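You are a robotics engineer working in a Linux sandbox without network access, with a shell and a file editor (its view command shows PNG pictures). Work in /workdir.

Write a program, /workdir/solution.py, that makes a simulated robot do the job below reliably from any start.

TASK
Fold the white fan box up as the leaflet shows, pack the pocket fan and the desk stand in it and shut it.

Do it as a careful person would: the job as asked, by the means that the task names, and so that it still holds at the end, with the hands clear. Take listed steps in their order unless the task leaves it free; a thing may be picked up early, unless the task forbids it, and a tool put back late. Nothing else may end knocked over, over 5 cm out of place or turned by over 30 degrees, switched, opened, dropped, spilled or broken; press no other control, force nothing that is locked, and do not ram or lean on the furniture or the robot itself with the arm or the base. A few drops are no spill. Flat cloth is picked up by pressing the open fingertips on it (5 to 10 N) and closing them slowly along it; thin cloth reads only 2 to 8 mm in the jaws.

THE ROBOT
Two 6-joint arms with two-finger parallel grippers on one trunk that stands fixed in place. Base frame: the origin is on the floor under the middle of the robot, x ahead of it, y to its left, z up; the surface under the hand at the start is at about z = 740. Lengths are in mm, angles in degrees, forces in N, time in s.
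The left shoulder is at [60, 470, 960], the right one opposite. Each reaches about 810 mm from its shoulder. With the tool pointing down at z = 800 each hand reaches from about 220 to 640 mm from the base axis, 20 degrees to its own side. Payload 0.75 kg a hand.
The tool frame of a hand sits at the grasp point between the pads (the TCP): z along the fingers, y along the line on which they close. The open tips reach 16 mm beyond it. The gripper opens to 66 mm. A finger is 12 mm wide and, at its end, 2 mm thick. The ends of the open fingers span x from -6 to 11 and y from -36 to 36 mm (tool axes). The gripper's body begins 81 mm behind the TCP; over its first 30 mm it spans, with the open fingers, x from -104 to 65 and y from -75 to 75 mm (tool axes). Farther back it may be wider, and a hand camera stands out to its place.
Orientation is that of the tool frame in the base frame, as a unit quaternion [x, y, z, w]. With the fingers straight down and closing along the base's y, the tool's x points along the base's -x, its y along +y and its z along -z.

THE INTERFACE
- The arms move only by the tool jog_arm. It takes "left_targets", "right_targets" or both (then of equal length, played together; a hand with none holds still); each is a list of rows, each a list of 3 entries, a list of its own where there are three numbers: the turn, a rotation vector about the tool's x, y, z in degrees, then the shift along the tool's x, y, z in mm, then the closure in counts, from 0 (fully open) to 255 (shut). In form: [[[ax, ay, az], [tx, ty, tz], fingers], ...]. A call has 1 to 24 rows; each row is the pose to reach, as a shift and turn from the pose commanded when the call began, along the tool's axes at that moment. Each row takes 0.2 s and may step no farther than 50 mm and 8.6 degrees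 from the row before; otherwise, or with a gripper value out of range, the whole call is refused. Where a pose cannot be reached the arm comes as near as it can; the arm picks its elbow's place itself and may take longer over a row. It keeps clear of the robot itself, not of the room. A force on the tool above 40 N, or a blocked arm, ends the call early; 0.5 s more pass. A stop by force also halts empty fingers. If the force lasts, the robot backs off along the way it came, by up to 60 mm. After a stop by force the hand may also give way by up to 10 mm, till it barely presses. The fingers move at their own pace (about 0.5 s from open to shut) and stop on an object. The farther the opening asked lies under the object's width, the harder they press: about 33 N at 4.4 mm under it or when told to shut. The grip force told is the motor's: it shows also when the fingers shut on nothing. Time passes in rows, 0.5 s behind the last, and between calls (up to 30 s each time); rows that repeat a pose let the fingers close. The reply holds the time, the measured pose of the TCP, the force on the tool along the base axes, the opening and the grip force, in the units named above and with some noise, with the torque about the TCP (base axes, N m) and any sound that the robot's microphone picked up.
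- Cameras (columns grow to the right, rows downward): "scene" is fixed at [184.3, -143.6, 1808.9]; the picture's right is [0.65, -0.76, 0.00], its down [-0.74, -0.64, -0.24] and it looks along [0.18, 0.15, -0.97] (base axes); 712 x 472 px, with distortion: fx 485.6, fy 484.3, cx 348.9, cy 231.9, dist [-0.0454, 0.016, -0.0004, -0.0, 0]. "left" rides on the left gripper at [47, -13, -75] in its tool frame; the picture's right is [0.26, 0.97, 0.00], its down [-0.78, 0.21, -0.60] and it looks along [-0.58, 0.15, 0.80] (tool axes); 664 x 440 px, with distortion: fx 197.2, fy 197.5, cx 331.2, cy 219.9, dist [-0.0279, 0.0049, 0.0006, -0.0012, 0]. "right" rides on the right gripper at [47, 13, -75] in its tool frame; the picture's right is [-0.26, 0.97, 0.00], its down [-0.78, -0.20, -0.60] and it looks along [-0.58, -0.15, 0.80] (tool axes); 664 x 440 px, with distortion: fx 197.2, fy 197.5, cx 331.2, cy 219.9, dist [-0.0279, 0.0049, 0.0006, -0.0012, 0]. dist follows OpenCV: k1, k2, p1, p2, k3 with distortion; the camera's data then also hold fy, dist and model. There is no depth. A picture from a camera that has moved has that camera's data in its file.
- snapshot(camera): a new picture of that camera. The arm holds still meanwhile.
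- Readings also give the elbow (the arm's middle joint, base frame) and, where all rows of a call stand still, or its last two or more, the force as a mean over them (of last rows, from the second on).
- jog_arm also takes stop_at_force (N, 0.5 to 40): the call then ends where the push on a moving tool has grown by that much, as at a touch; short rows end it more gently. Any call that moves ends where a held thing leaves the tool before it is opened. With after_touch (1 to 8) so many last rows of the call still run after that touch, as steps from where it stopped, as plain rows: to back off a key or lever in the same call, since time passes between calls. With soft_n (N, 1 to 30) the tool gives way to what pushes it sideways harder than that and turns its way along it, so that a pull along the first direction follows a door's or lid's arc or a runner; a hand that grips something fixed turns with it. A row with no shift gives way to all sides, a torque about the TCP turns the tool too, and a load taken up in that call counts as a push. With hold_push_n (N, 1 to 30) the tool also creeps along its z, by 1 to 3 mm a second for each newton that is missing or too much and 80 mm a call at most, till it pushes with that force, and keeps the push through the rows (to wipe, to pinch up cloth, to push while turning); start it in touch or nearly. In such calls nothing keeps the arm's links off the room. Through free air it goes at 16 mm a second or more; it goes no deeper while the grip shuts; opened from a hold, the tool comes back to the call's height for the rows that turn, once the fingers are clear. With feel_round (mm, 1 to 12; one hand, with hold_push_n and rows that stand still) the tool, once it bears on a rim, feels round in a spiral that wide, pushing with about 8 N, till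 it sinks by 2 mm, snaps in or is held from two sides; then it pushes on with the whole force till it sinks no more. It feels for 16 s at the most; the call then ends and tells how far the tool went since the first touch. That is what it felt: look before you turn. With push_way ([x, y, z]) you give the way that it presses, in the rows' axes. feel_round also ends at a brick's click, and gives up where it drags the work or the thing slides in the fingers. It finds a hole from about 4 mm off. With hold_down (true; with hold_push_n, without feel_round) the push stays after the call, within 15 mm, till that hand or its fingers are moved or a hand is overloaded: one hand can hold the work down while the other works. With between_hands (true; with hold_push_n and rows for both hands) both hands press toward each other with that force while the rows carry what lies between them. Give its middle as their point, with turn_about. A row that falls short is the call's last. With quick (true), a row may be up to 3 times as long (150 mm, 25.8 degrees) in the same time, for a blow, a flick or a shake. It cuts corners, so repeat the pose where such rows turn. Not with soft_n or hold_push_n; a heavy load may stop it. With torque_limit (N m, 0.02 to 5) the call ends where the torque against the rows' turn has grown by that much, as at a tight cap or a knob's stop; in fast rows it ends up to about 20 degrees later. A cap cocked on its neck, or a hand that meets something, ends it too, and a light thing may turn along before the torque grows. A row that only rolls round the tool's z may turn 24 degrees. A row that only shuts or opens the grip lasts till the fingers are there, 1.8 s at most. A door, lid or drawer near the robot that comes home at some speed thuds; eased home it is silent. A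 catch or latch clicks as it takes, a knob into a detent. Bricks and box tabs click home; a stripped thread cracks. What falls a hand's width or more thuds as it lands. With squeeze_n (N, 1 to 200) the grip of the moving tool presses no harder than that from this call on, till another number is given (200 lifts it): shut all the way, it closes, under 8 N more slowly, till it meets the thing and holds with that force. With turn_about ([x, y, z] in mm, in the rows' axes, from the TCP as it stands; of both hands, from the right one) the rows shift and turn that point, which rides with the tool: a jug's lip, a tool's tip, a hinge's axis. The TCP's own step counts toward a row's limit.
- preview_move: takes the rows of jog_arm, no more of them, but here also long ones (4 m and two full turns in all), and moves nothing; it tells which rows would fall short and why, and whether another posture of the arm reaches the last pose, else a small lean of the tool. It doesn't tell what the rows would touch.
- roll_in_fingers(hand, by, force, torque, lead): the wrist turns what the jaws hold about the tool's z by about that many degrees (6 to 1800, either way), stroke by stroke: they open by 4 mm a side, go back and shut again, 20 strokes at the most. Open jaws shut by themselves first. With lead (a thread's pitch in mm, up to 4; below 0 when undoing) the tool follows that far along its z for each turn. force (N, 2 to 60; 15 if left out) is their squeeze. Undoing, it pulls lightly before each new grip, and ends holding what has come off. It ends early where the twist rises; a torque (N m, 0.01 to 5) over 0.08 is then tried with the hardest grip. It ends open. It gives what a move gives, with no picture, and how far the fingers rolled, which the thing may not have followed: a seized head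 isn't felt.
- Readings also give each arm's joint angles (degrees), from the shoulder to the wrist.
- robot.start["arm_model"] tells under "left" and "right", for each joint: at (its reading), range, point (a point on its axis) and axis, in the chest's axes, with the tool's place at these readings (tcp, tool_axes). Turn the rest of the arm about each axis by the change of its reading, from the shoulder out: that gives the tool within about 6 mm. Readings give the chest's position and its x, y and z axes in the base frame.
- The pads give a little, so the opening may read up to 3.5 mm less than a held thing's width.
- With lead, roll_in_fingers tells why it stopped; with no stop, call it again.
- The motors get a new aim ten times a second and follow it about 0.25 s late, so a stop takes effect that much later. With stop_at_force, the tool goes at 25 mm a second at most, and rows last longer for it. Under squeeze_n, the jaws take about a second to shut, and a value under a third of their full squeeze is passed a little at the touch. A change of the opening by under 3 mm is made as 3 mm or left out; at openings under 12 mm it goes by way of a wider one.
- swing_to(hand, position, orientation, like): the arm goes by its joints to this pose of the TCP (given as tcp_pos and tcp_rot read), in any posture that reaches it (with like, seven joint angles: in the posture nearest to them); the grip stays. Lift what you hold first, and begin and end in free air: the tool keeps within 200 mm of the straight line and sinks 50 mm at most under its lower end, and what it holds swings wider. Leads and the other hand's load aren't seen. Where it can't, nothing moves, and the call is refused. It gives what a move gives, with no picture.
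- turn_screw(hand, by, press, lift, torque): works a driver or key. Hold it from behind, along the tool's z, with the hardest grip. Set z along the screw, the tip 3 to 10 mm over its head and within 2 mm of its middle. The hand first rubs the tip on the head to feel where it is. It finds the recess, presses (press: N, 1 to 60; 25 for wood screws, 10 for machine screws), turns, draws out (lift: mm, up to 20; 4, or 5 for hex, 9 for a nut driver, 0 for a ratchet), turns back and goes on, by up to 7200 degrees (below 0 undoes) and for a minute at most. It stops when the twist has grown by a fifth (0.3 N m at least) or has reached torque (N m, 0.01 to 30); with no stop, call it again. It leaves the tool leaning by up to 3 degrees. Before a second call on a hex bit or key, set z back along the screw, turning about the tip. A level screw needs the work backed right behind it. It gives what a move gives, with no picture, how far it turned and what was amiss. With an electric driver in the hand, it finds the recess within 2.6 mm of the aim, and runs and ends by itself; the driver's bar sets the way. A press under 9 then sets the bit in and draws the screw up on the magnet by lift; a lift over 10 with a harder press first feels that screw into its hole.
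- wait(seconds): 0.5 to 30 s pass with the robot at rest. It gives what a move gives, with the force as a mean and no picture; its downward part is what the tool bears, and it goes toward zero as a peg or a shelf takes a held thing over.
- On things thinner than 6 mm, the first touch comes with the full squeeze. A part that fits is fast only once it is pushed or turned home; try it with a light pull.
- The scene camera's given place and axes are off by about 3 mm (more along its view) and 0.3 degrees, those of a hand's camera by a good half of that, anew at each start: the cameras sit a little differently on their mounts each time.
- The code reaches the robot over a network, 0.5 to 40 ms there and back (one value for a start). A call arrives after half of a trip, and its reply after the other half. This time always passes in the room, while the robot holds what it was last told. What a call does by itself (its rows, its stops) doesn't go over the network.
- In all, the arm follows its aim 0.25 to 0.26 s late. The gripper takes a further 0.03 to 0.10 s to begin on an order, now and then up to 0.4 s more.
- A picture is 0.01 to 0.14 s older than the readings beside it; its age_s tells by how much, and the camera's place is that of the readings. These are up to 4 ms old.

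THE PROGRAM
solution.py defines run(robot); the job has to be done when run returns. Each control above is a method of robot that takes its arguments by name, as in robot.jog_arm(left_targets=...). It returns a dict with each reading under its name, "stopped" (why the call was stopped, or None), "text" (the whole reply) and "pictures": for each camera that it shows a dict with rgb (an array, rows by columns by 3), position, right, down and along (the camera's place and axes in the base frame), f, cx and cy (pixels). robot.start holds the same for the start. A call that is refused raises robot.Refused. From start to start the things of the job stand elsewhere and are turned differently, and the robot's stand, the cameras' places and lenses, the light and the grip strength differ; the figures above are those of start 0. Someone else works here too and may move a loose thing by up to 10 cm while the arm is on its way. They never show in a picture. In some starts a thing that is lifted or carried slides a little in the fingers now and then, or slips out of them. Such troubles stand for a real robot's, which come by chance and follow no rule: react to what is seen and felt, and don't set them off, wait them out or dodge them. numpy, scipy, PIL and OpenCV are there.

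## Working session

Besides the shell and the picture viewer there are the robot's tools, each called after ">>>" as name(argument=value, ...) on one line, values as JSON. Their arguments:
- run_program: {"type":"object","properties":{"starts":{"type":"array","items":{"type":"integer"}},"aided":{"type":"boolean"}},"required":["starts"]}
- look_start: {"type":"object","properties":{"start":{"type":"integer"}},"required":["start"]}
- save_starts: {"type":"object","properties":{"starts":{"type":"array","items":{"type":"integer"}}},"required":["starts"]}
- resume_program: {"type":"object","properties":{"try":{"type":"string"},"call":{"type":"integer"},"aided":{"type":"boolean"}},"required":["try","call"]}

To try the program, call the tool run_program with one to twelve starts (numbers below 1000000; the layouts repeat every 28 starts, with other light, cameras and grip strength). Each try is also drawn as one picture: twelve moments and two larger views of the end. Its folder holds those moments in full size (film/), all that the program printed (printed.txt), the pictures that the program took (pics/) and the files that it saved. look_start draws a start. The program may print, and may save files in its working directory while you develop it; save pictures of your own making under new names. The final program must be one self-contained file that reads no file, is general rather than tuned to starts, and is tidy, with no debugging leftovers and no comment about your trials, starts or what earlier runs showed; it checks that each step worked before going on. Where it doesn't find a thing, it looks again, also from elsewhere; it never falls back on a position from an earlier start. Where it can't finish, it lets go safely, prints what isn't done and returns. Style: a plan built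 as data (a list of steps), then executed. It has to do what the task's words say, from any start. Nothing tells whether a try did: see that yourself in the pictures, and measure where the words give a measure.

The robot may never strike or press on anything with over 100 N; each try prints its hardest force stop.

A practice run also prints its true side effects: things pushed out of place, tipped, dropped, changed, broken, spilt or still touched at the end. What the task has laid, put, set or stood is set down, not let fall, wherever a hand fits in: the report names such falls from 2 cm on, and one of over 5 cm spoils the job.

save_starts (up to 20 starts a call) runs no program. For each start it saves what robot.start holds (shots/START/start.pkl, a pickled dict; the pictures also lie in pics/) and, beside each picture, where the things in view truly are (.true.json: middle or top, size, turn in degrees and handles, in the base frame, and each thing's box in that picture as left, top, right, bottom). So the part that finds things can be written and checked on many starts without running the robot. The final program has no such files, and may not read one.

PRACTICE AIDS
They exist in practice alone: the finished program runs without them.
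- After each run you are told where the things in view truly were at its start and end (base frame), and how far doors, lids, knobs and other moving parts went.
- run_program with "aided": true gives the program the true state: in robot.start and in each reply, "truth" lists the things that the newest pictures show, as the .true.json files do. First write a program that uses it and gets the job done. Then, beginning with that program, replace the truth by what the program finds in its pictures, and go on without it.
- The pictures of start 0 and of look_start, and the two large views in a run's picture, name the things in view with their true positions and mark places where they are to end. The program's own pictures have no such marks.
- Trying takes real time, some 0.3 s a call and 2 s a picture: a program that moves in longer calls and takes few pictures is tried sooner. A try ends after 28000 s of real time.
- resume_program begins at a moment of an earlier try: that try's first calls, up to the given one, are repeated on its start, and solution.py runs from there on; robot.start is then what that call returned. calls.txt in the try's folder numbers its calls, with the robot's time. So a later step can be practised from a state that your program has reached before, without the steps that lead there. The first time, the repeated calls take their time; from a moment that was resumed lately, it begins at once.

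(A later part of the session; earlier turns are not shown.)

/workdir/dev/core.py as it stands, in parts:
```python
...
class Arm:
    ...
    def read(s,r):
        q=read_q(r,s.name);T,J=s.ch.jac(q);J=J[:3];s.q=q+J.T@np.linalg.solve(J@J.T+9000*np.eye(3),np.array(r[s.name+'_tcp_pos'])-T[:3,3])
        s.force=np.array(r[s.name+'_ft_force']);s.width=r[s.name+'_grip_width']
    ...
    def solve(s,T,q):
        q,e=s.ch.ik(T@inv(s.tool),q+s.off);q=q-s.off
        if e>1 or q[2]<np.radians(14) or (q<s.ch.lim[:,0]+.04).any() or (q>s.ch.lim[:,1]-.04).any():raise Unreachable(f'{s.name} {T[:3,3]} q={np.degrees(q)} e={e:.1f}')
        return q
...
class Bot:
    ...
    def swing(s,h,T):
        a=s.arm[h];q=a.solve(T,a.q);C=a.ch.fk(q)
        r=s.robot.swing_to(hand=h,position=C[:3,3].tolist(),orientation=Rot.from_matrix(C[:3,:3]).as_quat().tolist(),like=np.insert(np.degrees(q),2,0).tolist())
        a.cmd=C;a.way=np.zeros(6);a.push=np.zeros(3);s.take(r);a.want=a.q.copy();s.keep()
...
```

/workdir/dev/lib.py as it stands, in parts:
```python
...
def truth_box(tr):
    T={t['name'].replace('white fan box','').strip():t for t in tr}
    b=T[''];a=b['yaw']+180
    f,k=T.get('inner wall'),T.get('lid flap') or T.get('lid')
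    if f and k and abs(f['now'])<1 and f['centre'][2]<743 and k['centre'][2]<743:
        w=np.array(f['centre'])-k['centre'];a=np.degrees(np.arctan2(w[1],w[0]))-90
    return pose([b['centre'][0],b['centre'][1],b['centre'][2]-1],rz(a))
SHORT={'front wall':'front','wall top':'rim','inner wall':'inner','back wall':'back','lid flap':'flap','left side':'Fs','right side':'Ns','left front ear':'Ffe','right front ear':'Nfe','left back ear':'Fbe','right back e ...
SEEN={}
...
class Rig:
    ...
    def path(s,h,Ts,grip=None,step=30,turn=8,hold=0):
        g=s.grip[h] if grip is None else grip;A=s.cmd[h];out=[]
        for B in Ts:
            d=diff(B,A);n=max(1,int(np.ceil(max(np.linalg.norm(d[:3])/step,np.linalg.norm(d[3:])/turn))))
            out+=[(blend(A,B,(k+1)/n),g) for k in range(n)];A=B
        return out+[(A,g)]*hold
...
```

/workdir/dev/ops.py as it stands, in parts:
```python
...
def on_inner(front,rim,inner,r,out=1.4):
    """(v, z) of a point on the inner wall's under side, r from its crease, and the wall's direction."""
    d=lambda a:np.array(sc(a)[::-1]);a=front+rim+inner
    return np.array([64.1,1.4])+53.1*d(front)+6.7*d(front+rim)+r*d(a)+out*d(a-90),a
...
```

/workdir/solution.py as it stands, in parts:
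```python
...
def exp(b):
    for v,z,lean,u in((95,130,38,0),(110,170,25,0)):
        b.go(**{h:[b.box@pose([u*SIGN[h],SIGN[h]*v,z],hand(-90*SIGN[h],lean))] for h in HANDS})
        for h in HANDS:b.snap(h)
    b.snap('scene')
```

View /tmp/m.png

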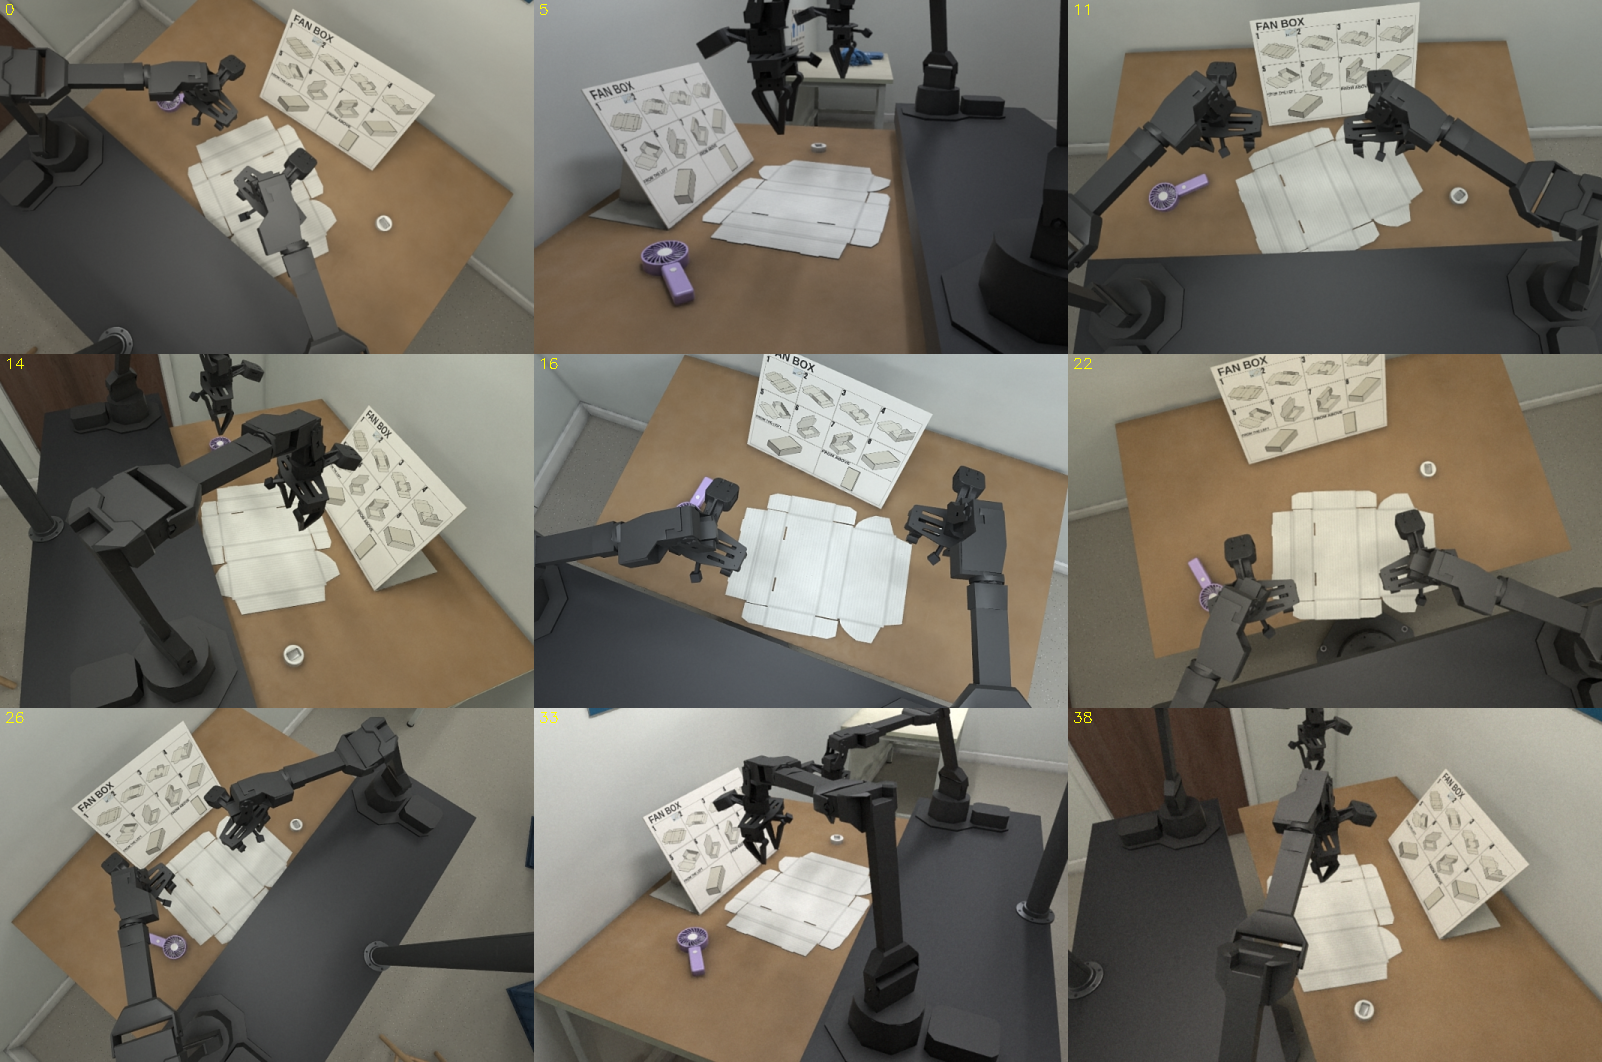

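```bash
mkdir -p /workdir/src; cd /workdir/src; cat > p1_geometry.py <<'E'
"""Folds the white fan box from its flat blank, packs the fan and the stand in it and shuts it.

The card springs back to a little over half of the angle it was bent to, so each panel is bent well
past its place. The box frame has its origin under the middle of the base, u toward the far side
wall, v toward the front wall and z up. Lengths are in mm, angles in degrees, forces in N.
"""
from collections import namedtuple
from functools import partial

import cv2
import numpy as np
from scipy.ndimage import map_coordinates
from scipy.optimize import least_squares
from scipy.spatial import cKDTree
from scipy.spatial.transform import Rotation

TABLE = 740.
HANDS = ('left', 'right')
OTHER = {'left': 'right', 'right': 'left'}
SIDE = {'left': 1, 'right': -1}


class Trouble(Exception):
    """A step cannot go on as it was planned."""


# ---------------------------------------------------------------- geometry

def pose(position=(0, 0, 0), rotation=None):
    T = np.eye(4)
    T[:3, 3] = position
    if rotation is not None:
        T[:3, :3] = rotation
    return T


def inv(T):
    return pose(-T[:3, :3].T @ T[:3, 3], T[:3, :3].T)


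def apply(T, points):
    return np.asarray(points, float) @ T[:3, :3].T + T[:3, 3]


def turn(vector):
    return cv2.Rodrigues(np.radians(np.asarray(vector, float)))[0]


def turn_of(R):
    return np.degrees(Rotation.from_matrix(R).as_rotvec())


def twist(x):
    return pose(x[:3], turn(x[3:6]))


def gap(A, B):
    """The shift and the turn that lead from B to A."""
    return np.r_[A[:3, 3] - B[:3, 3], turn_of(A[:3, :3] @ B[:3, :3].T)]


def blend(A, B, t):
    return pose(A[:3, 3] * (1 - t) + B[:3, 3] * t, A[:3, :3] @ turn(t * turn_of(A[:3, :3].T @ B[:3, :3])))


def level(x, y, yaw, z=TABLE):
    return pose([x, y, z], turn([0, 0, yaw]))


def place_of(T):
    return np.array([T[0, 3], T[1, 3], np.degrees(np.arctan2(T[1, 0], T[0, 0]))])


def unit(angle):
    return np.array([np.cos(np.radians(angle)), np.sin(np.radians(angle))])


def wrap(angle, half=180):
    return (angle + half) % (2 * half) - half


def normed(vectors):
    return vectors / (np.linalg.norm(vectors, axis=-1, keepdims=True) + 1e-9)


def span(low, high, step):
    return np.arange(low, high + step / 2, step)


def grid(*axes):
    return np.stack(np.meshgrid(*axes, indexing='ij'), -1).reshape(-1, len(axes))


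E
cat > p2_blank.py <<'E'
# ---------------------------------------------------------------- the blank

CARD = 2.8
HALF = CARD / 2
Panel = namedtuple('Panel', 'parent point axis outline')


def both_halves(points):
    return points + [(-u, v) for u, v in points[::-1]]


def make_panels():
    """Each panel with the panel it hangs on, a point and the axis of its crease, and its flat outline."""
    panels = {
        'base': Panel(None, None, None, both_halves([(126.5, -64.1), (126.5, 64.1)])),
        'front': Panel('base', (0, 64.1), (1, 0), both_halves([(127.5, 64.1), (127.5, 117.2)])),
        'rim': Panel('front', (0, 117.2), (1, 0), both_halves([(123.5, 117.2), (123.5, 123.9)])),
        'inner': Panel('rim', (0, 123.9), (1, 0), both_halves(
            [(123.5, 123.9), (120.5, 175.5), (87.5, 175.5), (85.5, 178.5), (54.5, 178.5), (52.5, 175.5)])),
        'back': Panel('base', (0, -64.1), (-1, 0), both_halves([(126.5, -117), (126.5, -64.1)])),
        'lid': Panel('back', (0, -117), (-1, 0), both_halves([(122, -235.2), (122, -117)])),
        'flap': Panel('lid', (0, -235.2), (-1, 0), both_halves([(105, -279.7), (117, -235.2)]))}
    side = np.array([(126.5, -60.7), (179.7, -60.7), (179.7, 60.7), (126.5, 60.7)])
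    ear = np.array([(129.8, 60.7), (177.5, 60.7), (177.5, 101), (167.7, 120.7), (129.8, 120.7)])
    wing = np.array([(122, -123.5), (132, -126.5), (141, -133), (150, -143), (159, -157), (167, -172),
                     (167, -211), (122, -228)])
    for su, end in ((1, 'far'), (-1, 'near')):
        panels[f'{end} side'] = Panel('base', (su * 126.5, 0), (0, -su), side * (su, 1))
        panels[f'{end} front ear'] = Panel(f'{end} side', (0, 60.7), (1, 0), ear * (su, 1))
        panels[f'{end} back ear'] = Panel(f'{end} side', (0, -60.7), (-1, 0), ear * (su, -1))
        panels[f'{end} wing'] = Panel('lid', (su * 122, 0), (0, -su), wing * (su, 1))
    return panels


class Blank:
    """The shape of the card at given folds, and which of its edges a camera sees."""
    panels = make_panels()
    names = list(panels)
    hinges = names[1:]
    slots = [np.array([(51.5, 55.7), (88.5, 55.7), (88.5, 60.3), (51.5, 60.3)]) * (su, 1) for su in (1, -1)]

    def __init__(self):
        outlines = [(k, np.array(panel.outline, float), 1) for k, panel in enumerate(self.panels.values())]
        outlines += [(0, slot, -1) for slot in self.slots]
        self.map = np.full((1200, 1200), -1, np.int32)
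        samples = []
        for k, outline, outward in outlines:
            cv2.fillPoly(self.map, [np.round(outline * 2 + 600).astype(np.int32)], k if outward > 0 else -1)
            outward *= np.sign(cv2.contourArea(outline.astype(np.float32), True))
            for a, b in zip(outline, np.roll(outline, -1, 0)):
                count, along = max(1, int(np.linalg.norm(b - a) / 5)), normed(b - a)
                for t in (np.arange(count) + .5) / count:
                    samples.append([*(a + t * (b - a)), HALF, outward * along[1], -outward * along[0], 0, k])
        samples = np.array(samples)
        self.point, self.outward, self.panel = samples[:, :3], samples[:, 3:6], samples[:, 6].astype(int)
        self.is_cut = self.panel_at(self.point + 1.2 * self.outward) < 0
        self.carried = np.array([[self.hangs_on(name, hinge) for hinge in self.hinges] for name in self.names])

    def hangs_on(self, name, hinge):
        return name is not None and (name == hinge or self.hangs_on(self.panels[name].parent, hinge))

    def panel_at(self, flat_points):
        cell = np.clip(np.round(flat_points[:, :2] * 2 + 600), 0, 1199).astype(int)
        return self.map[cell[:, 1], cell[:, 0]]

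    def frames(self, folds):
        frames = {'base': np.eye(4)}
        for name in self.hinges:
            parent, point, axis, _ = self.panels[name]
            R, point = turn(np.r_[axis, 0] * folds[name]), np.r_[point, HALF]
            frames[name] = frames[parent] @ pose(point - R @ point, R)
        return np.array(list(frames.values()))

    def first_hits(self, frames, eye, targets, but=-1):
        """Where the rays from eye to the targets first meet a panel, as a share of their length."""
        nearest = np.full(len(targets), np.inf)
        for k, frame in enumerate(frames):
            origin, rays = apply(inv(frame), eye), (targets - eye) @ frame[:3, :3]
            share = (HALF - origin[2]) / np.where(np.abs(rays[:, 2]) < 1e-6, 1e-6, rays[:, 2])
            hit = (share > 0) & (self.panel_at(origin + share[:, None] * rays) == k) & (but != k)
            nearest = np.where(hit, np.minimum(nearest, share), nearest)
        return nearest

    def white_rims(self, frames, eye, focal):
        """Points where a white face ends against the table or a brown cut edge, as seen from eye.

        Returns the points, the ways out of the face across the view, their panels and whether the
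        table lies behind them.
        """
        frame = frames[self.panel]
        middle = np.einsum('nij,nj->ni', frame[:, :3, :3], self.point) + frame[:, :3, 3]
        outward = np.einsum('nij,nj->ni', frame[:, :3, :3], self.outward)
        distance, sight = np.linalg.norm(eye - middle, axis=1), normed(eye - middle)
        squareness = (frame[:, :3, 2] * sight).sum(1)
        points = middle + HALF * np.sign(squareness)[:, None] * frame[:, :3, 2]
        across = normed(np.cross(np.cross(frame[:, :3, 2], outward), sight))
        across *= np.sign((across * outward).sum(1))[:, None]
        pixel = distance / focal
        hidden = self.first_hits(frames, eye, points - 1.5 * outward, self.panel) < 1 - 2 / distance
        bare = np.isinf(self.first_hits(frames, eye, points + (3.5 * pixel)[:, None] * across))
        cut_shows = self.is_cut & (CARD * (outward * sight).sum(1) > .8 * pixel)
        seen = ~hidden & (np.abs(squareness) > .12) & (bare | cut_shows)
        return points[seen], across[seen], self.panel[seen], bare[seen]

    def footprint(self, folds):
        """Points on the card as it shows from above, and points on the table around it."""
        u, v = span(-216, 216, 12), span(-312, 216, 12)
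        points = np.c_[grid(u, v), np.zeros(len(u) * len(v))]
        share = self.first_hits(self.frames(folds), np.array([0, 0, 1e4]), points)
        covered = np.isfinite(share)
        points[covered, 2] = 1e4 * (1 - share[covered])
        near = cv2.dilate(covered.reshape(len(u), -1).astype(np.uint8), np.ones((5, 5), np.uint8)).ravel() > 0
        return points[covered][::5], points[near & ~covered][::3]


BLANK = Blank()


def disc(x, radius, angles):
    return [(x + radius * unit(a)[0], radius * unit(a)[1]) for a in angles]


def fan_outline(grow):
    handle = [(x, s * (15 + grow)) for x in span(8, 72, 16) for s in (1, -1)]
    return disc(-42, 38 + grow, span(45, 315, 30)) + handle + [(80 + grow, y) for y in (-8, 0, 8)]


def stand_outline(grow):
    return disc(0, 23 + grow, span(0, 340, 20))


Thing = namedtuple('Thing', 'colour outline height turns')
THINGS = {'fan': Thing('purple', fan_outline, 22, span(0, 345, 15)),
          'stand': Thing('white', stand_outline, 17, [0])}


E
cat > p3_vision.py <<'E'
# ---------------------------------------------------------------- pictures

def camera_pose(picture):
    axes = np.array([picture['right'], picture['down'], picture['along']]).T
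    return pose(picture['position'], Rotation.from_matrix(axes).as_matrix())


def sample(image, pixels, order=1):
    return map_coordinates(image, [pixels[..., 1], pixels[..., 0]], order=order, mode='nearest')


class View:
    """A picture with the pose of its camera, its colours and the rims of the white faces in it."""

    def __init__(self, camera, picture, eye):
        self.camera, self.picture, self.eye, self.focal = camera, picture, eye, picture['f']
        red, green, blue = cv2.split(cv2.GaussianBlur(picture['rgb'].astype(np.float32), (0, 0), .8) + 8)
        warmth = np.log(red / blue)
        warm = (warmth > .38) & (green > 45)
        light = green / (np.median(green[warm]) if warm.any() else 110)
        purple = np.clip((np.log(blue * np.sqrt(red * blue) / green ** 2) - .1) * 8, 0, 1) * (light > .2)
        self.dark = (light < .6) & (warmth < .3)
        self.colours = {'purple': purple,
                        'white': np.clip((.45 - warmth) * 4, 0, 1) * (light > .75) * (1 - purple),
                        'wood': np.clip((warmth - .2) * 4, 0, 1) * (light > .3)}
        self.find_edges(red, blue, warmth, light)

    def find_edges(self, red, blue, warmth, light):
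        slope = np.dstack([cv2.Sobel(blue, cv2.CV_32F, 1, 0), cv2.Sobel(blue, cv2.CV_32F, 0, 1)]) / 8
        steepness = np.linalg.norm(slope, axis=2)
        rows, columns = np.nonzero((steepness > 4) & (light > .45))
        pixels, normals = np.c_[columns, rows].astype(float), -normed(slope[rows, columns])
        before, here, after = (sample(steepness, pixels + d * normals) for d in (-1, 0, 1))
        crest = (here >= before) & (here > after)
        pixels += normals * (.5 * (before - after) / np.minimum(before - 2 * here + after, -1e-6))[:, None]
        pixels, normals = pixels[crest], normals[crest]

        def beside(image, d):
            return sample(image, pixels + d * normals)

        white = (beside(warmth, -2) < .38) & (beside(light, -2) > .7)
        brown = (beside(warmth, 1.3) > beside(warmth, -2) + .05) & (beside(red, 1.3) > .25 * beside(red, -2))
        table = (beside(warmth, 3.5) > beside(warmth, -3) + .17) & (beside(blue, -3) > 1.3 * beside(blue, 3.5))
        self.edges = {False: np.c_[pixels, normals][white & brown], True: np.c_[pixels, normals][white & brown & table]}
        self.trees = {}

    def project(self, points):
        """Pixels of points in the camera's frame."""
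        p = self.picture
        x, y = (points[..., i] / np.maximum(points[..., 2], 1e-3) for i in (0, 1))
        k1, k2, p1, p2, k3 = p['dist']
        r = np.minimum(x * x + y * y, 6)
        s = 1 + r * (k1 + r * (k2 + r * k3))
        return np.stack([p['f'] * (x * s + 2 * p1 * x * y + p2 * (r + 2 * x * x)) + p['cx'],
                         p['fy'] * (y * s + p1 * (r + 2 * y * y) + 2 * p2 * x * y) + p['cy']], -1)

    def cells(self, points):
        """Rows and columns of points in the camera's frame, and whether the picture holds them."""
        pixels = np.round(np.clip(self.project(points), -1, 9999)).astype(int)
        height, width = self.dark.shape
        shown = (points[..., 2] > 10) & (pixels >= 4).all(-1) & (pixels < (width - 4, height - 4)).all(-1)
        return pixels[..., 1] * shown, pixels[..., 0] * shown, shown

    def match(self, eye, frames, reach):
        """Pairs the card's rims with the nearest like edges; eye is the camera's pose in the box frame."""
        points, across, panel, bare = BLANK.white_rims(frames, eye[:3, 3], self.focal)
        local = apply(inv(eye), points)
        rows, columns, shown = self.cells(local)
        coarse = reach > 6
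        keep = shown & ~self.dark[rows, columns] & (bare | (not coarse))
        points, across, panel, local = points[keep], across[keep] @ eye[:3, :3], panel[keep], local[keep]
        pixels = self.project(local)
        along = normed(self.project(local + np.cross(across, normed(local))) - pixels)
        normals = np.c_[along[:, 1], -along[:, 0]]
        normals *= np.sign((normals * (self.project(local + across) - pixels)).sum(1))[:, None]
        edges = np.r_[self.edges[coarse], [[-1e4, 0, 0, 0]]]
        if reach not in self.trees:
            self.trees[reach] = cKDTree(edges * (1, 1, 1.5 * reach, 1.5 * reach))
        distance, nearest = self.trees[reach].query(np.c_[pixels, 1.5 * reach * normals])
        miss = ((pixels - edges[nearest, :2]) * normals).sum(1)
        found = distance < 1.3 * reach
        return points, local, panel, normals, np.where(found, miss, 0), found


Fit = namedtuple('Fit', 'box folds eyes knowledge found share')


def fit_card(views, box, folds, box_doubt, fold_doubt, eye_doubt, reaches=(12, 7, 4, 4, 2.5, 2.5)):
    """Fits the box's place, its folds and a small error of each camera to the edges in the views.

    The doubts are standard deviations about the values given.
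    """
    hinges = BLANK.hinges
    doubt = np.r_[box_doubt, [fold_doubt.get(name, 1e-3) for name in hinges], np.concatenate(eye_doubt)]
    x, shared = np.zeros(len(doubt)), 3 + len(hinges)

    def state():
        return (box @ level(*x[:3], z=0), {name: folds[name] + d for name, d in zip(hinges, x[3:])},
                [view.eye @ twist(d) for view, d in zip(views, x[shared:].reshape(-1, 6))])

    for reach in np.repeat(reaches, 2):
        now, angles, eyes = state()
        frames = BLANK.frames(angles)
        axes = np.array([F[:3, :3] @ np.r_[BLANK.panels[name].axis, 0] for name, F in zip(hinges, frames[1:])])
        pivots = np.array([apply(F, np.r_[BLANK.panels[name].point, HALF]) for name, F in zip(hinges, frames[1:])])
        knowledge, pull, found_all = np.zeros((len(x), len(x))), x / doubt ** 2, []
        for i, (view, eye) in enumerate(zip(views, eyes)):
            eye = inv(now) @ eye
            points, local, panel, normals, miss, found = view.match(eye, frames, reach)
            sideways = np.c_[normals, -(normals * local[:, :2]).sum(1) / local[:, 2]] * view.focal / local[:, 2:]
            slope = sideways @ eye[:3, :3].T
            J = np.zeros((len(points), len(x)))
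            J[:, :3] = np.c_[slope[:, :2], np.radians(np.cross(points, slope)[:, 2])]
            swings = np.cross(axes, points[:, None] - pivots)
            J[:, 3:shared] = np.radians((swings * slope[:, None]).sum(2)) * BLANK.carried[panel]
            J[:, shared + 6 * i:shared + 6 * i + 6] = -np.c_[sideways, np.radians(np.cross(local, sideways))]
            weight = found / (1 + (4 * miss / reach) ** 2) * min(1, (4 / reach) ** 2)
            knowledge += J.T @ (J * weight[:, None])
            pull += J.T @ (weight * miss)
            found_all.append(found)
        x -= np.linalg.solve(knowledge + np.diag(doubt ** -2), pull)
    found = np.concatenate(found_all)
    return Fit(*state(), knowledge, found.sum(), found.sum() / max(len(found), 1))


def agreement(views, eyes, box, folds):
    """How well the card at these folds explains the edges in the views."""
    frames, total = BLANK.frames(folds), 0
    for view, eye in zip(views, eyes):
        miss, found = view.match(inv(box) @ eye, frames, 2.5)[4:]
        total += (found * np.exp(-(miss / 1.6) ** 2 / 2) - .3).sum()
    return total


def search(views, colour, inside, around, places):
    """The place (x, y, yaw) where the inside points show the colour and those around show wood."""
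    points, best = np.r_[inside, around], (-np.inf, None)
    for yaw in np.unique(places[:, 2]):
        here = places[places[:, 2] == yaw]
        turned = apply(level(0, 0, yaw), points)
        for chunk in np.array_split(here, 1 + len(here) * len(points) // 100000):
            has, lacks = np.zeros((2, len(chunk), len(points)))
            for view in views:
                rows, columns, shown = view.cells(apply(inv(view.eye), turned + chunk[:, None] * (1, 1, 0)))
                has += view.colours[colour][rows, columns] * shown
                lacks += view.colours['wood'][rows, columns] * shown
            evidence = (has - lacks) / np.maximum(has + lacks, 1)
            score = evidence[:, :len(inside)].mean(1) - evidence[:, len(inside):].mean(1)
            if score.max() > best[0]:
                best = score.max(), chunk[score.argmax()]
    return best


def find_thing(views, name, places):
    """The place of the fan or the stand, and how well it shows (2 at best)."""
    thing = THINGS[name]

    def ring(grow, heights):
        return np.array([(x, y, z) for x, y in thing.outline(grow) for z in heights])

    score, place = search(views, thing.colour, ring(-6, [thing.height]), ring(14, [thing.height / 2]), places)
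    heights = (2, thing.height - 2)
    for step in (3, 1):
        shifts = span(-3, 3, 1) * step
        near = place + grid(shifts, shifts, shifts if len(thing.turns) > 1 else [0])
        place = search(views, thing.colour, ring(-1 - step, heights), ring(1 + step, heights), near)[1]
    return score, place


FINGER_OUTLINE = np.array([[13.3, 13.8, -10], [8.35, .55, 16.95], [-1.5, .1, 15.75], [-10.85, 2.65, -10]])


def fit_mount(views, mount):
    """Corrects a hand camera's place on its gripper by the outline of the open fingers in its pictures."""
    grey = cv2.GaussianBlur(np.mean([view.picture['rgb'].mean(2) for view in views], 0), (0, 0), .7)
    points, ways = [], []
    for sign in (1, -1):
        corners = (FINGER_OUTLINE + (0, 33, 0)) * (1, sign, 1)
        for a, b, margin, count in zip(corners, corners[1:], (.06, .22, .06), (12, 5, 12)):
            points += [a + t * (b - a) for t in np.linspace(margin, 1 - margin, count)]
            ways += [sign * (b - a)] * count

    def pixels_at(shift, ahead=0):
        return views[0].project(apply(inv(pose(shift) @ mount), np.array(points) + ahead * np.array(ways)))

    shift = np.zeros(3)
    for reach in (9, 4, 2.5):
        pixels, steps = pixels_at(shift), span(-reach, reach, .25)
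        along = normed(pixels_at(shift, .01) - pixels)
        normals = np.c_[-along[:, 1], along[:, 0]]
        rise = np.gradient(sample(grey, pixels[:, None] + steps[:, None] * normals[:, None], 3), axis=1)
        edges, clear = pixels + steps[rise.argmax(1), None] * normals, rise.max(1) > 1.2
        shift = least_squares(lambda s: np.r_[((pixels_at(s) - edges) * normals).sum(1)[clear] / .3, s / 2],
                              shift, loss='cauchy').x
    return pose(shift) @ mount


E
cat > /workdir/dev/newlib.py <<'E'
import sys,glob,pickle,json,time
import numpy as np,cv2
np.set_printoptions(precision=1,suppress=True,linewidth=200)
def load(parts='1234567'):
    import types
    m=types.ModuleType('job');sys.modules['job']=m
    for f in sorted(glob.glob('/workdir/src/p*.py')):
        if f.split('/')[-1][1] in parts:exec(compile(open(f).read(),f,'exec'),m.__dict__)
    return m
TRUTH={'front wall':'front','wall top':'rim','inner wall':'inner','back wall':'back','lid':'lid','lid flap':'flap'}
for a,b in(('left','far'),('right','near')):
    TRUTH.update({a+' side':b+' side',a+' front ear':b+' front ear',a+' back ear':b+' back ear',a+' lid wing':b+' wing'})
def truth_folds(tr):return {TRUTH[t['name'][14:]]:t['now'] for t in tr or [] if t['name'][14:] in TRUTH and 'now' in t}
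def truth_of(tr,n):
    t=[t for t in tr or [] if t['name']==n]
    return np.array([*t[0]['centre'][:2],(t[0]['yaw']+(180 if 'box' in n else 0)+180)%360-180]) if t else None
def short(n):
    w=n.split()
    return n if len(w)==1 else w[0][0].upper()+''.join(x[0] for x in w[1:])
def sheet(ims,out='/tmp/m.png',cols=3):
    h=max(i.shape[0] for i in ims);w=max(i.shape[1] for i in ims);W=np.zeros((h*((len(ims)+cols-1)//cols),w*cols,3),np.uint8)
    for k,i in enumerate(ims):W[h*(k//cols):h*(k//cols)+i.shape[0],w*(k%cols):w*(k%cols)+i.shape[1]]=i
    cv2.imwrite(out,W[...,::-1])
def overlay(m,v,eye,box,folds,S=2,size=(640,400),edges=True,tag=''):
    im=cv2.resize(v.picture['rgb'],None,fx=S,fy=S,interpolation=cv2.INTER_CUBIC)
    if edges:
        for p in v.edges[False]:
            y,x=int(p[1]*S+S/2),int(p[0]*S+S/2)
            if 0<=y<im.shape[0] and 0<=x<im.shape[1]:im[y,x]=(0,0,255)
    pts,loc,pan,n,miss,found=v.match(m.inv(box)@eye,m.BLANK.frames(folds),2.5);px=v.project(loc)
    for p,f in zip(px,found):cv2.circle(im,(int(p[0]*S+S/2),int(p[1]*S+S/2)),1,(0,200,0) if f else(255,0,0),-1)
    c=(px.max(0)+px.min(0))/2*S if len(px) else np.array(im.shape[1::-1])/2
    im=cv2.getRectSubPix(im,size,tuple(map(float,c)))
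    if v.camera!='scene':im=im[::-1,::-1].copy()
    cv2.putText(im,tag,(4,14),0,.5,(255,255,0));return im
E
cd /workdir; cat > /tmp/a.py <<'E'
import sys; sys.path.insert(0,'/workdir/dev')
from newlib import *
m=load('123')
L=pickle.load(open('runs/080_start21/log.pkl','rb'))['shots'];ims=[]
V=[m.View(s['cam'],s['pic'],s['eye']) for s in L[2:]]
tf={n:0 for n in m.BLANK.hinges}
for s in L:tf.update(truth_folds(s['truth']))
tb=truth_of(L[-1]['truth'],'white fan box');print(tb,tf)
t=time.time()
f=m.fit_card(V,m.level(*(tb+[6,-5,2])),{n:round(a/88)*88 for n,a in tf.items()},[10,10,4],{n:6 for n in tf},[[.7]*3+[.15]*3]*2+[[2]*3+[.2]*3])
print(time.time()-t,m.place_of(f.box),f.found,f.share,{short(n):round(f.folds[n]-tf[n],1) for n in tf})
sheet([overlay(m,v,e,f.box,f.folds,size=(760,520)) for v,e in zip(V,f.eyes)],cols=2)
E
ulimit -v 2500000; export OMP_NUM_THREADS=1; timeout 200 python3 /tmp/a.py
```

```text
[396.  14.  -6.] {'front': 0.0, 'rim': -0.0, 'inner': 0.0, 'back': -0.0, 'lid': 0.0, 'flap': -0.0, 'far side': 86.8, 'far front ear': 85.4, 'far back ear': 85.2, 'far wing': 0, 'near side': 79.6, 'near front ear': 86.2, 'near back ear': 87.2, 'near wing': 0}
0.25414037704467773 [395.1  16.9  -6.2] 632 0.8326745718050066 {'front': np.float64(0.8), 'rim': np.float64(-0.8), 'inner': np.float64(-0.7), 'back': np.float64(0.1), 'lid': np.float64(-0.1), 'flap': np.float64(-0.4), 'Fs': np.float64(0.8), 'Ffe': np.float64(-1.4), 'Fbe': np.float64(-0.7), 'Fw': np.float64(-0.7), 'Ns': np.float64(0.4), 'Nfe': np.float64(-0.8), 'Nbe': np.float64(-0.5), 'Nw': np.float64(0.6)}
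```

View /tmp/m.png

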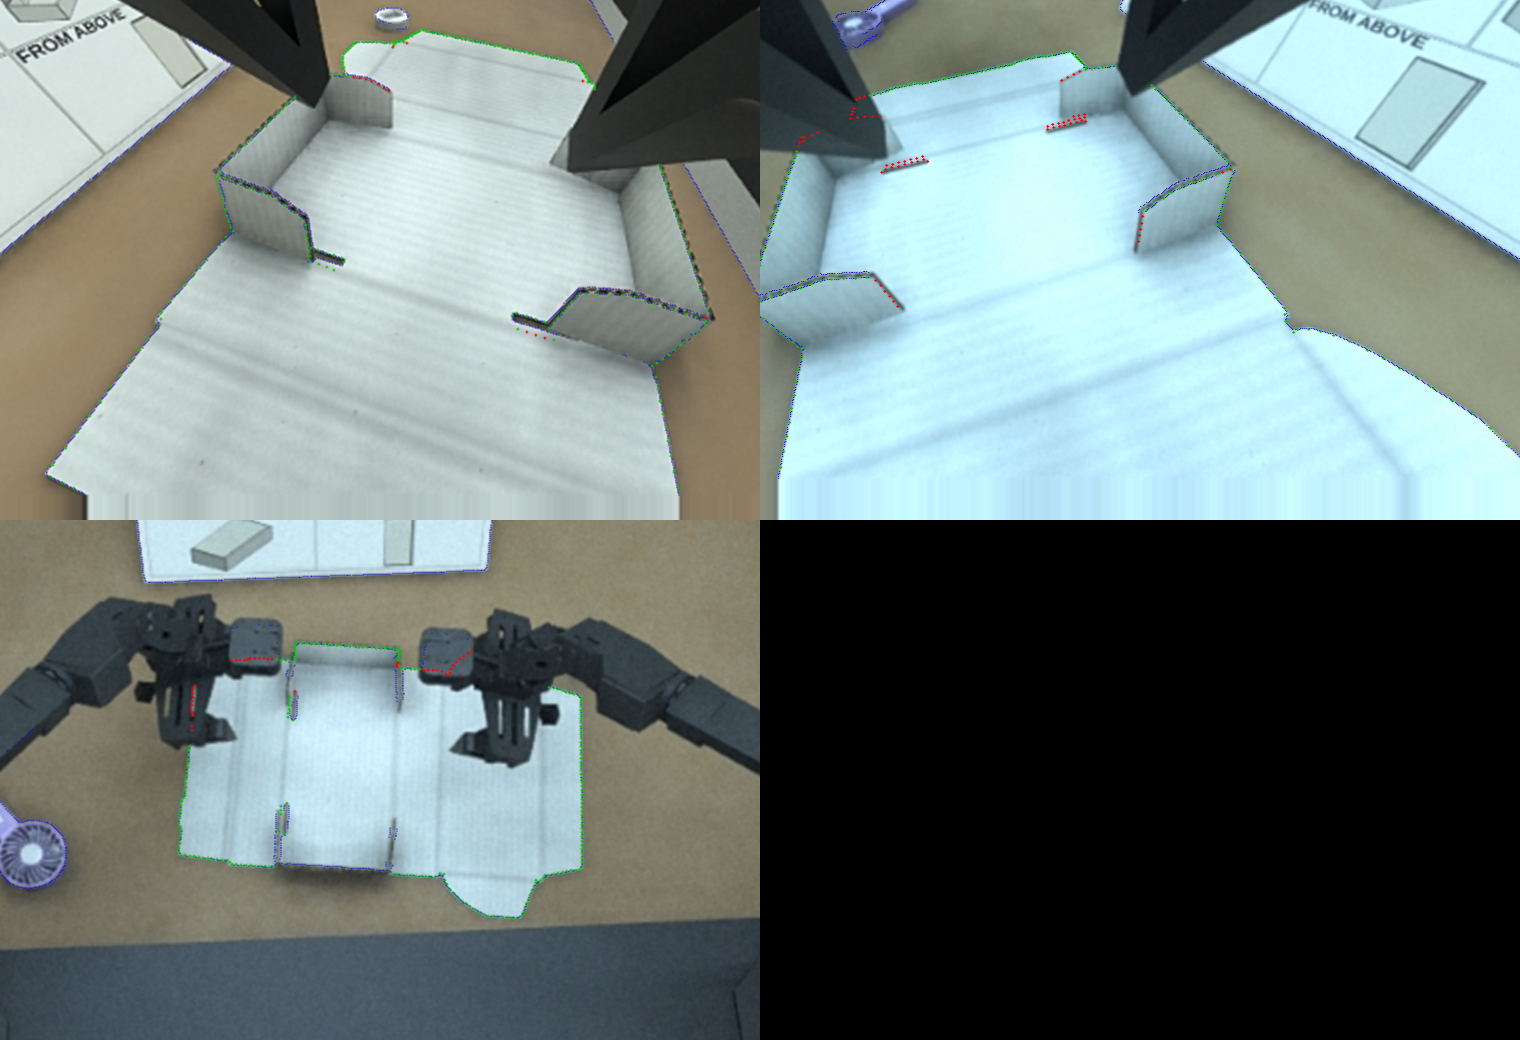

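```bash
cd /workdir; cat > /tmp/a.py <<'E'
import sys; sys.path.insert(0,'/workdir/dev')
from newlib import *
m=load('123');rows=[]
for s in range(40):
    st=pickle.load(open(f'shots/{s}/start.pkl','rb'))
    for c,p in st['pictures'].items():
        im=cv2.GaussianBlur(p['rgb'].astype(np.float32),(0,0),1).reshape(-1,3)+8
        lo,hi=np.percentile(im[:,2],[93,98]);w=np.median(im[(im[:,2]>=lo)&(im[:,2]<=hi)],0);n=im/w;warm=np.log(n[:,0]/n[:,2]);k=(warm>.3)&(n[:,1]>.25)
        wd=np.median(n[k],0);dk=np.median(n[(warm<.2)&(n[:,1]<.45)],0)
        rows.append([s,c=='scene',*w,np.log(w[0]/w[2]),np.log(wd[0]/wd[2]),np.percentile(warm[k],5),wd[1],dk[1],(im.max(1)>260).mean()])
rows=np.array(rows);np.set_printoptions(precision=2)
for sc in(1,0):
    print(np.percentile(rows[rows[:,1]==sc][:,2:],[0,10,50,90,100],axis=0))
E
ulimit -v 2500000; export OMP_NUM_THREADS=1; timeout 200 python3 /tmp/a.py; python3 - <<'E'
import json,glob
d=json.load(open('/workdir/shots/0/pics/000_scene.true.json'));print(d.keys())
for t in list(d.values())[-1] if not isinstance(d,list) else d:
    if 'box ' not in t['name']: print(t)
E
```

```text
[[183.14 183.18 169.14  -0.19   0.38   0.32   0.52   0.25   0.  ]
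 [201.01 199.98 191.54  -0.03   0.4    0.33   0.53   0.3    0.  ]
 [219.1  218.57 203.92   0.06   0.41   0.35   0.55   0.34   0.  ]
 [235.54 236.21 231.11   0.13   0.42   0.37   0.57   0.35   0.  ]
 [259.44 251.74 252.63   0.2    0.43   0.38   0.59   0.36   0.04]]
[[178.16 172.24 153.01  -0.24   0.33   0.31   0.48   0.14   0.  ]
 [196.26 195.37 183.61  -0.03   0.4    0.35   0.5    0.15   0.  ]
 [220.29 216.21 206.41   0.06   0.41   0.36   0.52   0.17   0.  ]
 [243.04 245.15 238.53   0.13   0.43   0.38   0.56   0.18   0.  ]
 [262.79 262.72 262.55   0.21   0.51   0.44   0.58   0.19   0.17]]
dict_keys(['time_s', 'things'])
{'name': 'white fan box', 'centre': [358.0, 27.0, 741.0], 'size': [253.0, 128.0, 3.0], 'yaw': 155.0, 'tilt': 0, 'foot_top_z': [740.0, 743.0], 'box': [277, 193, 404, 290]}
{'name': 'pocket fan', 'centre': [408.0, 374.0, 751.0], 'size': [160.0, 76.0, 22.0], 'yaw': -42.0, 'tilt': 0, 'foot_top_z': [740.0, 762.0], 'box': [209, 125, 248, 150]}
{'name': 'desk stand', 'centre': [502.0, -345.0, 748.0], 'size': [46.0, 46.0, 17.0], 'yaw': -103.0, 'tilt': 0, 'foot_top_z': [740.0, 757.0], 'box': [500, 287, 523, 309]}
```

```bash
cd /workdir/src; python3 - <<'E'
s=open('p3_vision.py').read()
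a=s.index("class View:");b=s.index("    def project(self")
s=s[:a]+'''def colour_cast(picture):
    """The colour of the brightest things in a picture, which are white ones as a rule."""
    pixels = picture['rgb'][::3, ::3].reshape(-1, 3) + 8.
    low, high = np.percentile(pixels[:, 2], [93, 98])
    white = np.median(pixels[(pixels[:, 2] >= low) & (pixels[:, 2] <= high)], 0)
    return white / white[1]


class View:
    """A picture with the pose of its camera, its colours and the rims of the white faces in it."""

    def __init__(self, camera, picture, eye, cast):
        self.camera, self.picture, self.eye, self.focal = camera, picture, eye, picture['f']
        image = cv2.GaussianBlur(((picture['rgb'] + 8.) / cast).astype(np.float32), (0, 0), .8)
        red, green, blue = cv2.split(image)
        warmth = np.log(red / blue)
        wood = green[(np.abs(warmth - .42) < .1) & (green > 50)]
        light = green / (np.median(wood) if len(wood) > 1000 else 115)
        purple = np.clip(8 * np.minimum(np.log(blue / green) - .06, np.log(red / green) + .02), 0, 1) * (light > .25)
        self.dark = (light < .72) & (warmth < .15)
        self.colours = {'purple': purple,
                        'white': np.clip((.3 - warmth) * 5, 0, 1) * (light > .9) * (1 - purple),
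                        'wood': np.clip((warmth - .1) * 5, 0, 1) * (light > .3)}
        self.find_edges(red, blue, warmth, light)

    def find_edges(self, red, blue, warmth, light):
        slope = np.dstack([cv2.Sobel(blue, cv2.CV_32F, 1, 0), cv2.Sobel(blue, cv2.CV_32F, 0, 1)]) / 8
        steepness = np.linalg.norm(slope, axis=2)
        rows, columns = np.nonzero((steepness > 4) & (light > .45))
        pixels, normals = np.c_[columns, rows].astype(float), -normed(slope[rows, columns])
        before, here, after = (sample(steepness, pixels + d * normals) for d in (-1, 0, 1))
        crest = (here >= before) & (here > after)
        pixels += normals * (.5 * (before - after) / np.minimum(before - 2 * here + after, -1e-6))[:, None]
        pixels, normals = pixels[crest], normals[crest]

        def beside(image, d):
            return sample(image, pixels + d * normals)

        white = (np.abs(beside(warmth, -2) - .08) < .2) & (beside(light, -2) > .7)
        brown = (beside(warmth, 1.3) > beside(warmth, -2) + .04) & (beside(red, 1.3) > .25 * beside(red, -2))
        table = (beside(warmth, 3.5) > beside(warmth, -3) + .15) & (beside(blue, -3) > 1.25 * beside(blue, 3.5))
        edges = np.c_[pixels, normals]
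        self.edges, self.trees = {False: edges[white & brown], True: edges[white & brown & table]}, {}

'''+s[b:]
open('p3_vision.py','w').write(s)
s=open('p2_blank.py').read()
s=s.replace('''    slots = [np.array([(51.5, 55.7), (88.5, 55.7), (88.5, 60.3), (51.5, 60.3)]) * (su, 1) for su in (1, -1)]
''','')
s=s.replace('''        outlines = [(k, np.array(panel.outline, float), 1) for k, panel in enumerate(self.panels.values())]
        outlines += [(0, slot, -1) for slot in self.slots]
''','')
s=s.replace('''        for k, outline, outward in outlines:
            cv2.fillPoly(self.map, [np.round(outline * 2 + 600).astype(np.int32)], k if outward > 0 else -1)
            outward *= np.sign(''','''        for k, panel in enumerate(self.panels.values()):
            outline = np.array(panel.outline, float)
            cv2.fillPoly(self.map, [np.round(outline * 2 + 600).astype(np.int32)], k)
            outward = np.sign(''')
open('p2_blank.py','w').write(s)
E
cd /workdir; cat > /tmp/a.py <<'E'
import sys; sys.path.insert(0,'/workdir/dev')
from newlib import *
m=load('123');F0={n:0 for n in m.BLANK.hinges};ins,aro=m.BLANK.footprint(F0);print(len(ins),len(aro))
for s in range(40):
    st=pickle.load(open(f'shots/{s}/start.pkl','rb'));p=st['pictures']['scene'];tr=json.load(open(f'shots/{s}/pics/000_scene.true.json'))['things']
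    v=m.View('scene',p,m.camera_pose(p),m.colour_cast(p));t=time.time()
    sc,pl=m.search([v],'white',ins,aro,m.grid(m.span(260,540,14),m.span(-240,240,14),m.span(-48,48,6)));t1=time.time()-t
    f=m.fit_card([v],m.level(*pl),F0,[15,15,6],{},[[2,2,3,.2,.2,.2]]);tb=truth_of(tr,'white fan box')
    o=f'{s} box {sc:.2f} {pl-tb} {m.place_of(f.box)-tb} n{f.found} {f.share:.2f} t{t1:.1f}'
    for n,tn,ys,st_ in(('fan','pocket fan',(60,640),12),('stand','desk stand',(-640,-60),8)):
        t=time.time();sc,pl=m.find_thing([v],n,m.grid(m.span(200,720,st_),m.span(*ys,st_),m.THINGS[n].turns));tt=truth_of(tr,tn)
        o+=f' | {n} {sc:.2f} {None if tt is None else np.r_[(pl-tt)[:2],m.wrap(pl-tt)[2]*(n=="fan")]} t{time.time()-t:.1f}'
    print(o)
E
ulimit -v 2500000; export OMP_NUM_THREADS=1; timeout 550 python3 /tmp/a.py
```

```text
200 97
0 box 1.34 [ 0. -1.  1.] [-3.7  2.6  0.5] n230 0.74 t0.4 | fan 0.83 [  -6.   -6. -168.] t0.3 | stand 2.00 [-3.  4.  0.] t0.0
1 box 1.30 [13. -2.  2.] [3.8 5.1 0.2] n244 0.89 t0.4 | fan 1.83 [6. 6. 0.] t0.3 | stand 1.04 [233.  34.  -0.] t0.0
2 box 1.30 [11. -4. -1.] [ 6.7 -3.   0.2] n231 0.96 t0.4 | fan 1.84 [10. -1.  0.] t0.3 | stand 1.44 [13. -7. -0.] t0.0
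3 box 1.26 [17.  2.  1.] [0.2 5.3 0. ] n198 0.71 t0.4 | fan 1.83 [4. 8. 0.] t0.3 | stand 1.76 [ 2.  5. -0.] t0.0
4 box 1.50 [ 8. -2.  2.] [1.  3.3 0.3] n301 0.98 t0.4 | fan 1.72 [3. 4. 0.] t0.3 | stand 1.91 [ 4.  0. -0.] t0.0
5 box 1.23 [  7. -16.   2.] [5.7 1.6 0.7] n316 0.96 t0.4 | fan 1.45 [10. -8.  0.] t0.3 | stand 1.54 [ 10. -19.   0.] t0.0
6 box 1.32 [-4. 12.  2.] [ 2.4  5.4 -0.2] n273 0.99 t0.4 | fan 1.52 [1. 6. 0.] t0.3 | stand 2.00 [5. 7. 0.] t0.0
7 box 1.24 [ 2. -4.  1.] [ 0.9 -4.   0.3] n234 0.76 t0.4 | fan 1.01 [ 3. -4.  3.] t0.3 | stand 2.00 [ 5. -6.  0.] t0.0
8 box 1.32 [-2. -4. -2.] [ 0.6 -5.3 -0.3] n247 0.83 t0.4 | fan 1.00 [-1. -9. -1.] t0.3 | stand 2.00 [ 0. -7.  0.] t0.0
9 box 1.35 [-2. -5.  2.] [-1.7 -3.5 -0. ] n235 0.89 t0.4 | fan 1.54 [-2. -7.  0.] t0.3 | stand 1.47 [-3. -3. -0.] t0.0
10 box 0.99 [-1. -6. -1.] [-5.3  0.7  0.4] n246 0.92 t0.4 | fan 1.18 [ 4.  8. -3.] t0.3 | stand 1.42 [77. 76. -0.] t0.0
11 box 1.30 [12.  5. -3.] [-1.1  1.9 -0.5] n222 0.78 t0.4 | fan 1.77 [ 3.  4. -1.] t0.3 | stand 2.00 [0. 1. 0.] t0.0
12 box 1.14 [ 8. -3. -8.] [-0.1  3.1  0.6] n220 0.81 t0.4 | fan 0.90 [ 4.  7. -5.] t0.3 | stand 2.00 [ 4. -2. -0.] t0.0
13 box 1.32 [ 5.  8. -2.] [-9.9  4.5  0.4] n194 0.68 t0.4 | fan 1.88 [-10.   4.   1.] t0.3 | stand 1.87 [-10.   5.  -0.] t0.0
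14 box 1.29 [-6.  7.  3.] [-5.7  3.1  0.3] n230 0.98 t0.4 | fan 0.65 [ -2.  94. 147.] t0.3 | stand 2.00 [-3.  2.  0.] t0.0
15 box 1.14 [ 3. -4. -2.] [ 2.5 -1.3  0.5] n266 0.90 t0.4 | fan 0.55 [  5.  60. 126.] t0.3 | stand 1.61 [ 5. -2. -0.] t0.0
16 box 1.62 [-5.  0. -3.] [-8.3  0.7 -0.6] n301 0.95 t0.4 | fan 0.91 [-8. -1. -1.] t0.3 | stand 1.11 [ 29. 192.  -0.] t0.0
17 box 1.21 [10. -6. -2.] [ 1.1 -4.8 -0.5] n186 0.69 t0.4 | fan 1.22 [ 0. -5.  0.] t0.3 | stand 2.00 [ 0. -5. -0.] t0.0
18 box 1.33 [-6. -6. -1.] [-11.4   0.6   0.5] n254 0.82 t0.4 | fan 1.78 [-13.   4.   0.] t0.3 | stand 2.00 [-13.   0.   0.] t0.0
19 box 1.41 [8. 4. 2.] [ 0.9  3.7 -0. ] n280 0.96 t0.4 | fan 0.68 [-31.  66. 102.] t0.3 | stand 2.00 [2. 3. 0.] t0.0
20 box 1.35 [ 10. -11.   2.] [ 2.  -3.4 -0.2] n236 0.95 t0.4 | fan 0.61 [-186.  201.   39.] t0.3 | stand 2.00 [ 5. -2.  0.] t0.0
21 box 1.38 [-7.  2. -2.] [-4.2  1.6  0.1] n263 0.87 t0.4 | fan 1.75 [-8. -2.  0.] t0.3 | stand 1.82 [-3.  0.  0.] t0.0
22 box 1.14 [11.  0.  1.] [0.3 5.  0.5] n272 0.89 t0.4 | fan 1.44 [ 2.  8. -2.] t0.3 | stand 2.00 [ 1.  7. -0.] t0.0
23 box 1.46 [ 7. -3.  1.] [ 4.7  2.5 -0.6] n245 0.80 t0.4 | fan 1.14 [ 3.  1. -3.] t0.3 | stand 2.00 [0. 8. 0.] t0.0
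24 box 1.47 [ 0. -4.  2.] [-2.3 -2.2 -0.1] n322 0.99 t0.4 | fan 1.27 [-6. -2.  1.] t0.3 | stand 2.00 [-3. -1.  0.] t0.0
25 box 1.13 [-3.  9.  1.] [-6.7  5.9  0.5] n214 0.82 t0.4 | fan 0.63 [ 50. -22. 102.] t0.3 | stand 2.00 [-8.  7.  0.] t0.0
26 box 1.18 [ 7. -5.  2.] [ 4.   1.  -0.1] n189 0.78 t0.4 | fan 1.40 [2. 1. 2.] t0.3 | stand 2.00 [ 7. -1. -0.] t0.0
27 box 1.32 [-5. 11. -1.] [0.2 8.1 0.4] n249 0.92 t0.4 | fan 1.02 [-3.  9.  2.] t0.3 | stand 1.17 [220. 236.  -0.] t0.0
28 box 1.35 [ 0. -1.  1.] [-3.7  6.   0.3] n203 0.70 t0.4 | fan 1.23 [ 0. 10. -1.] t0.3 | stand 0.95 [-290. -263.    0.] t0.0
29 box 1.37 [-1. 12.  2.] [-2.   7.1  0.4] n236 0.77 t0.4 | fan 1.79 [-2.  8.  0.] t0.3 | stand 2.00 [-1.  8. -0.] t0.0
30 box 1.39 [11. -4. -1.] [10.8  1.4  0.4] n259 0.85 t0.4 | fan 1.08 [12.  0. -2.] t0.3 | stand 2.00 [12.  1. -0.] t0.0
31 box 1.29 [3. 2. 1.] [-2.  -4.3  0.1] n185 0.69 t0.4 | fan 0.99 [-3. -6.  2.] t0.3 | stand 1.62 [-5. -3. -0.] t0.0
32 box 1.33 [ 8. -2.  2.] [-0.7  3.4  0.6] n267 0.95 t0.4 | fan 1.77 [3. 9. 1.] t0.3 | stand 1.74 [ 5.  4. -0.] t0.0
33 box 1.57 [ 7. -2.  2.] [-1.1  2.   0.5] n296 0.97 t0.3 | fan 1.59 [-1.  1.  0.] t0.3 | stand 1.69 [-1. -3.  0.] t0.0
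34 box 1.42 [10. -2. -4.] [ 1.8 -1.3 -0.4] n292 0.98 t0.4 | fan 1.70 [ 4. -1.  0.] t0.3 | stand 2.00 [ 4. -3.  0.] t0.0
35 box 1.13 [ 2. -4.  1.] [-3.4  1.1  0.5] n232 0.89 t0.4 | fan 1.24 [-2.  2.  0.] t0.3 | stand 2.00 [ 1. -2.  0.] t0.0
36 box 1.37 [-2. -3. -2.] [ 0.5 -0.4 -0.1] n263 0.91 t0.4 | fan 1.11 [ 3. -2.  0.] t0.3 | stand 2.00 [ 6. -9.  0.] t0.0
37 box 1.36 [12. -5. -4.] [-1.6 -8.  -0.3] n231 0.83 t0.4 | fan 0.86 [ 1. -9. -2.] t0.3 | stand 2.00 [  0. -14.  -0.] t0.0
38 box 1.20 [-1. -6.  5.] [-3.1  0.3  0.4] n201 0.79 t0.4 | fan 0.44 [199.  -8. -10.] t0.3 | stand 2.00 [-4.  0. -0.] t0.0
39 box 1.37 [12. -9. -3.] [-0.9 -6.3 -0.5] n248 0.82 t0.4 | fan 1.68 [  1. -10.   1.] t0.3 | stand 2.00 [ -1. -13.   0.] t0.0
```

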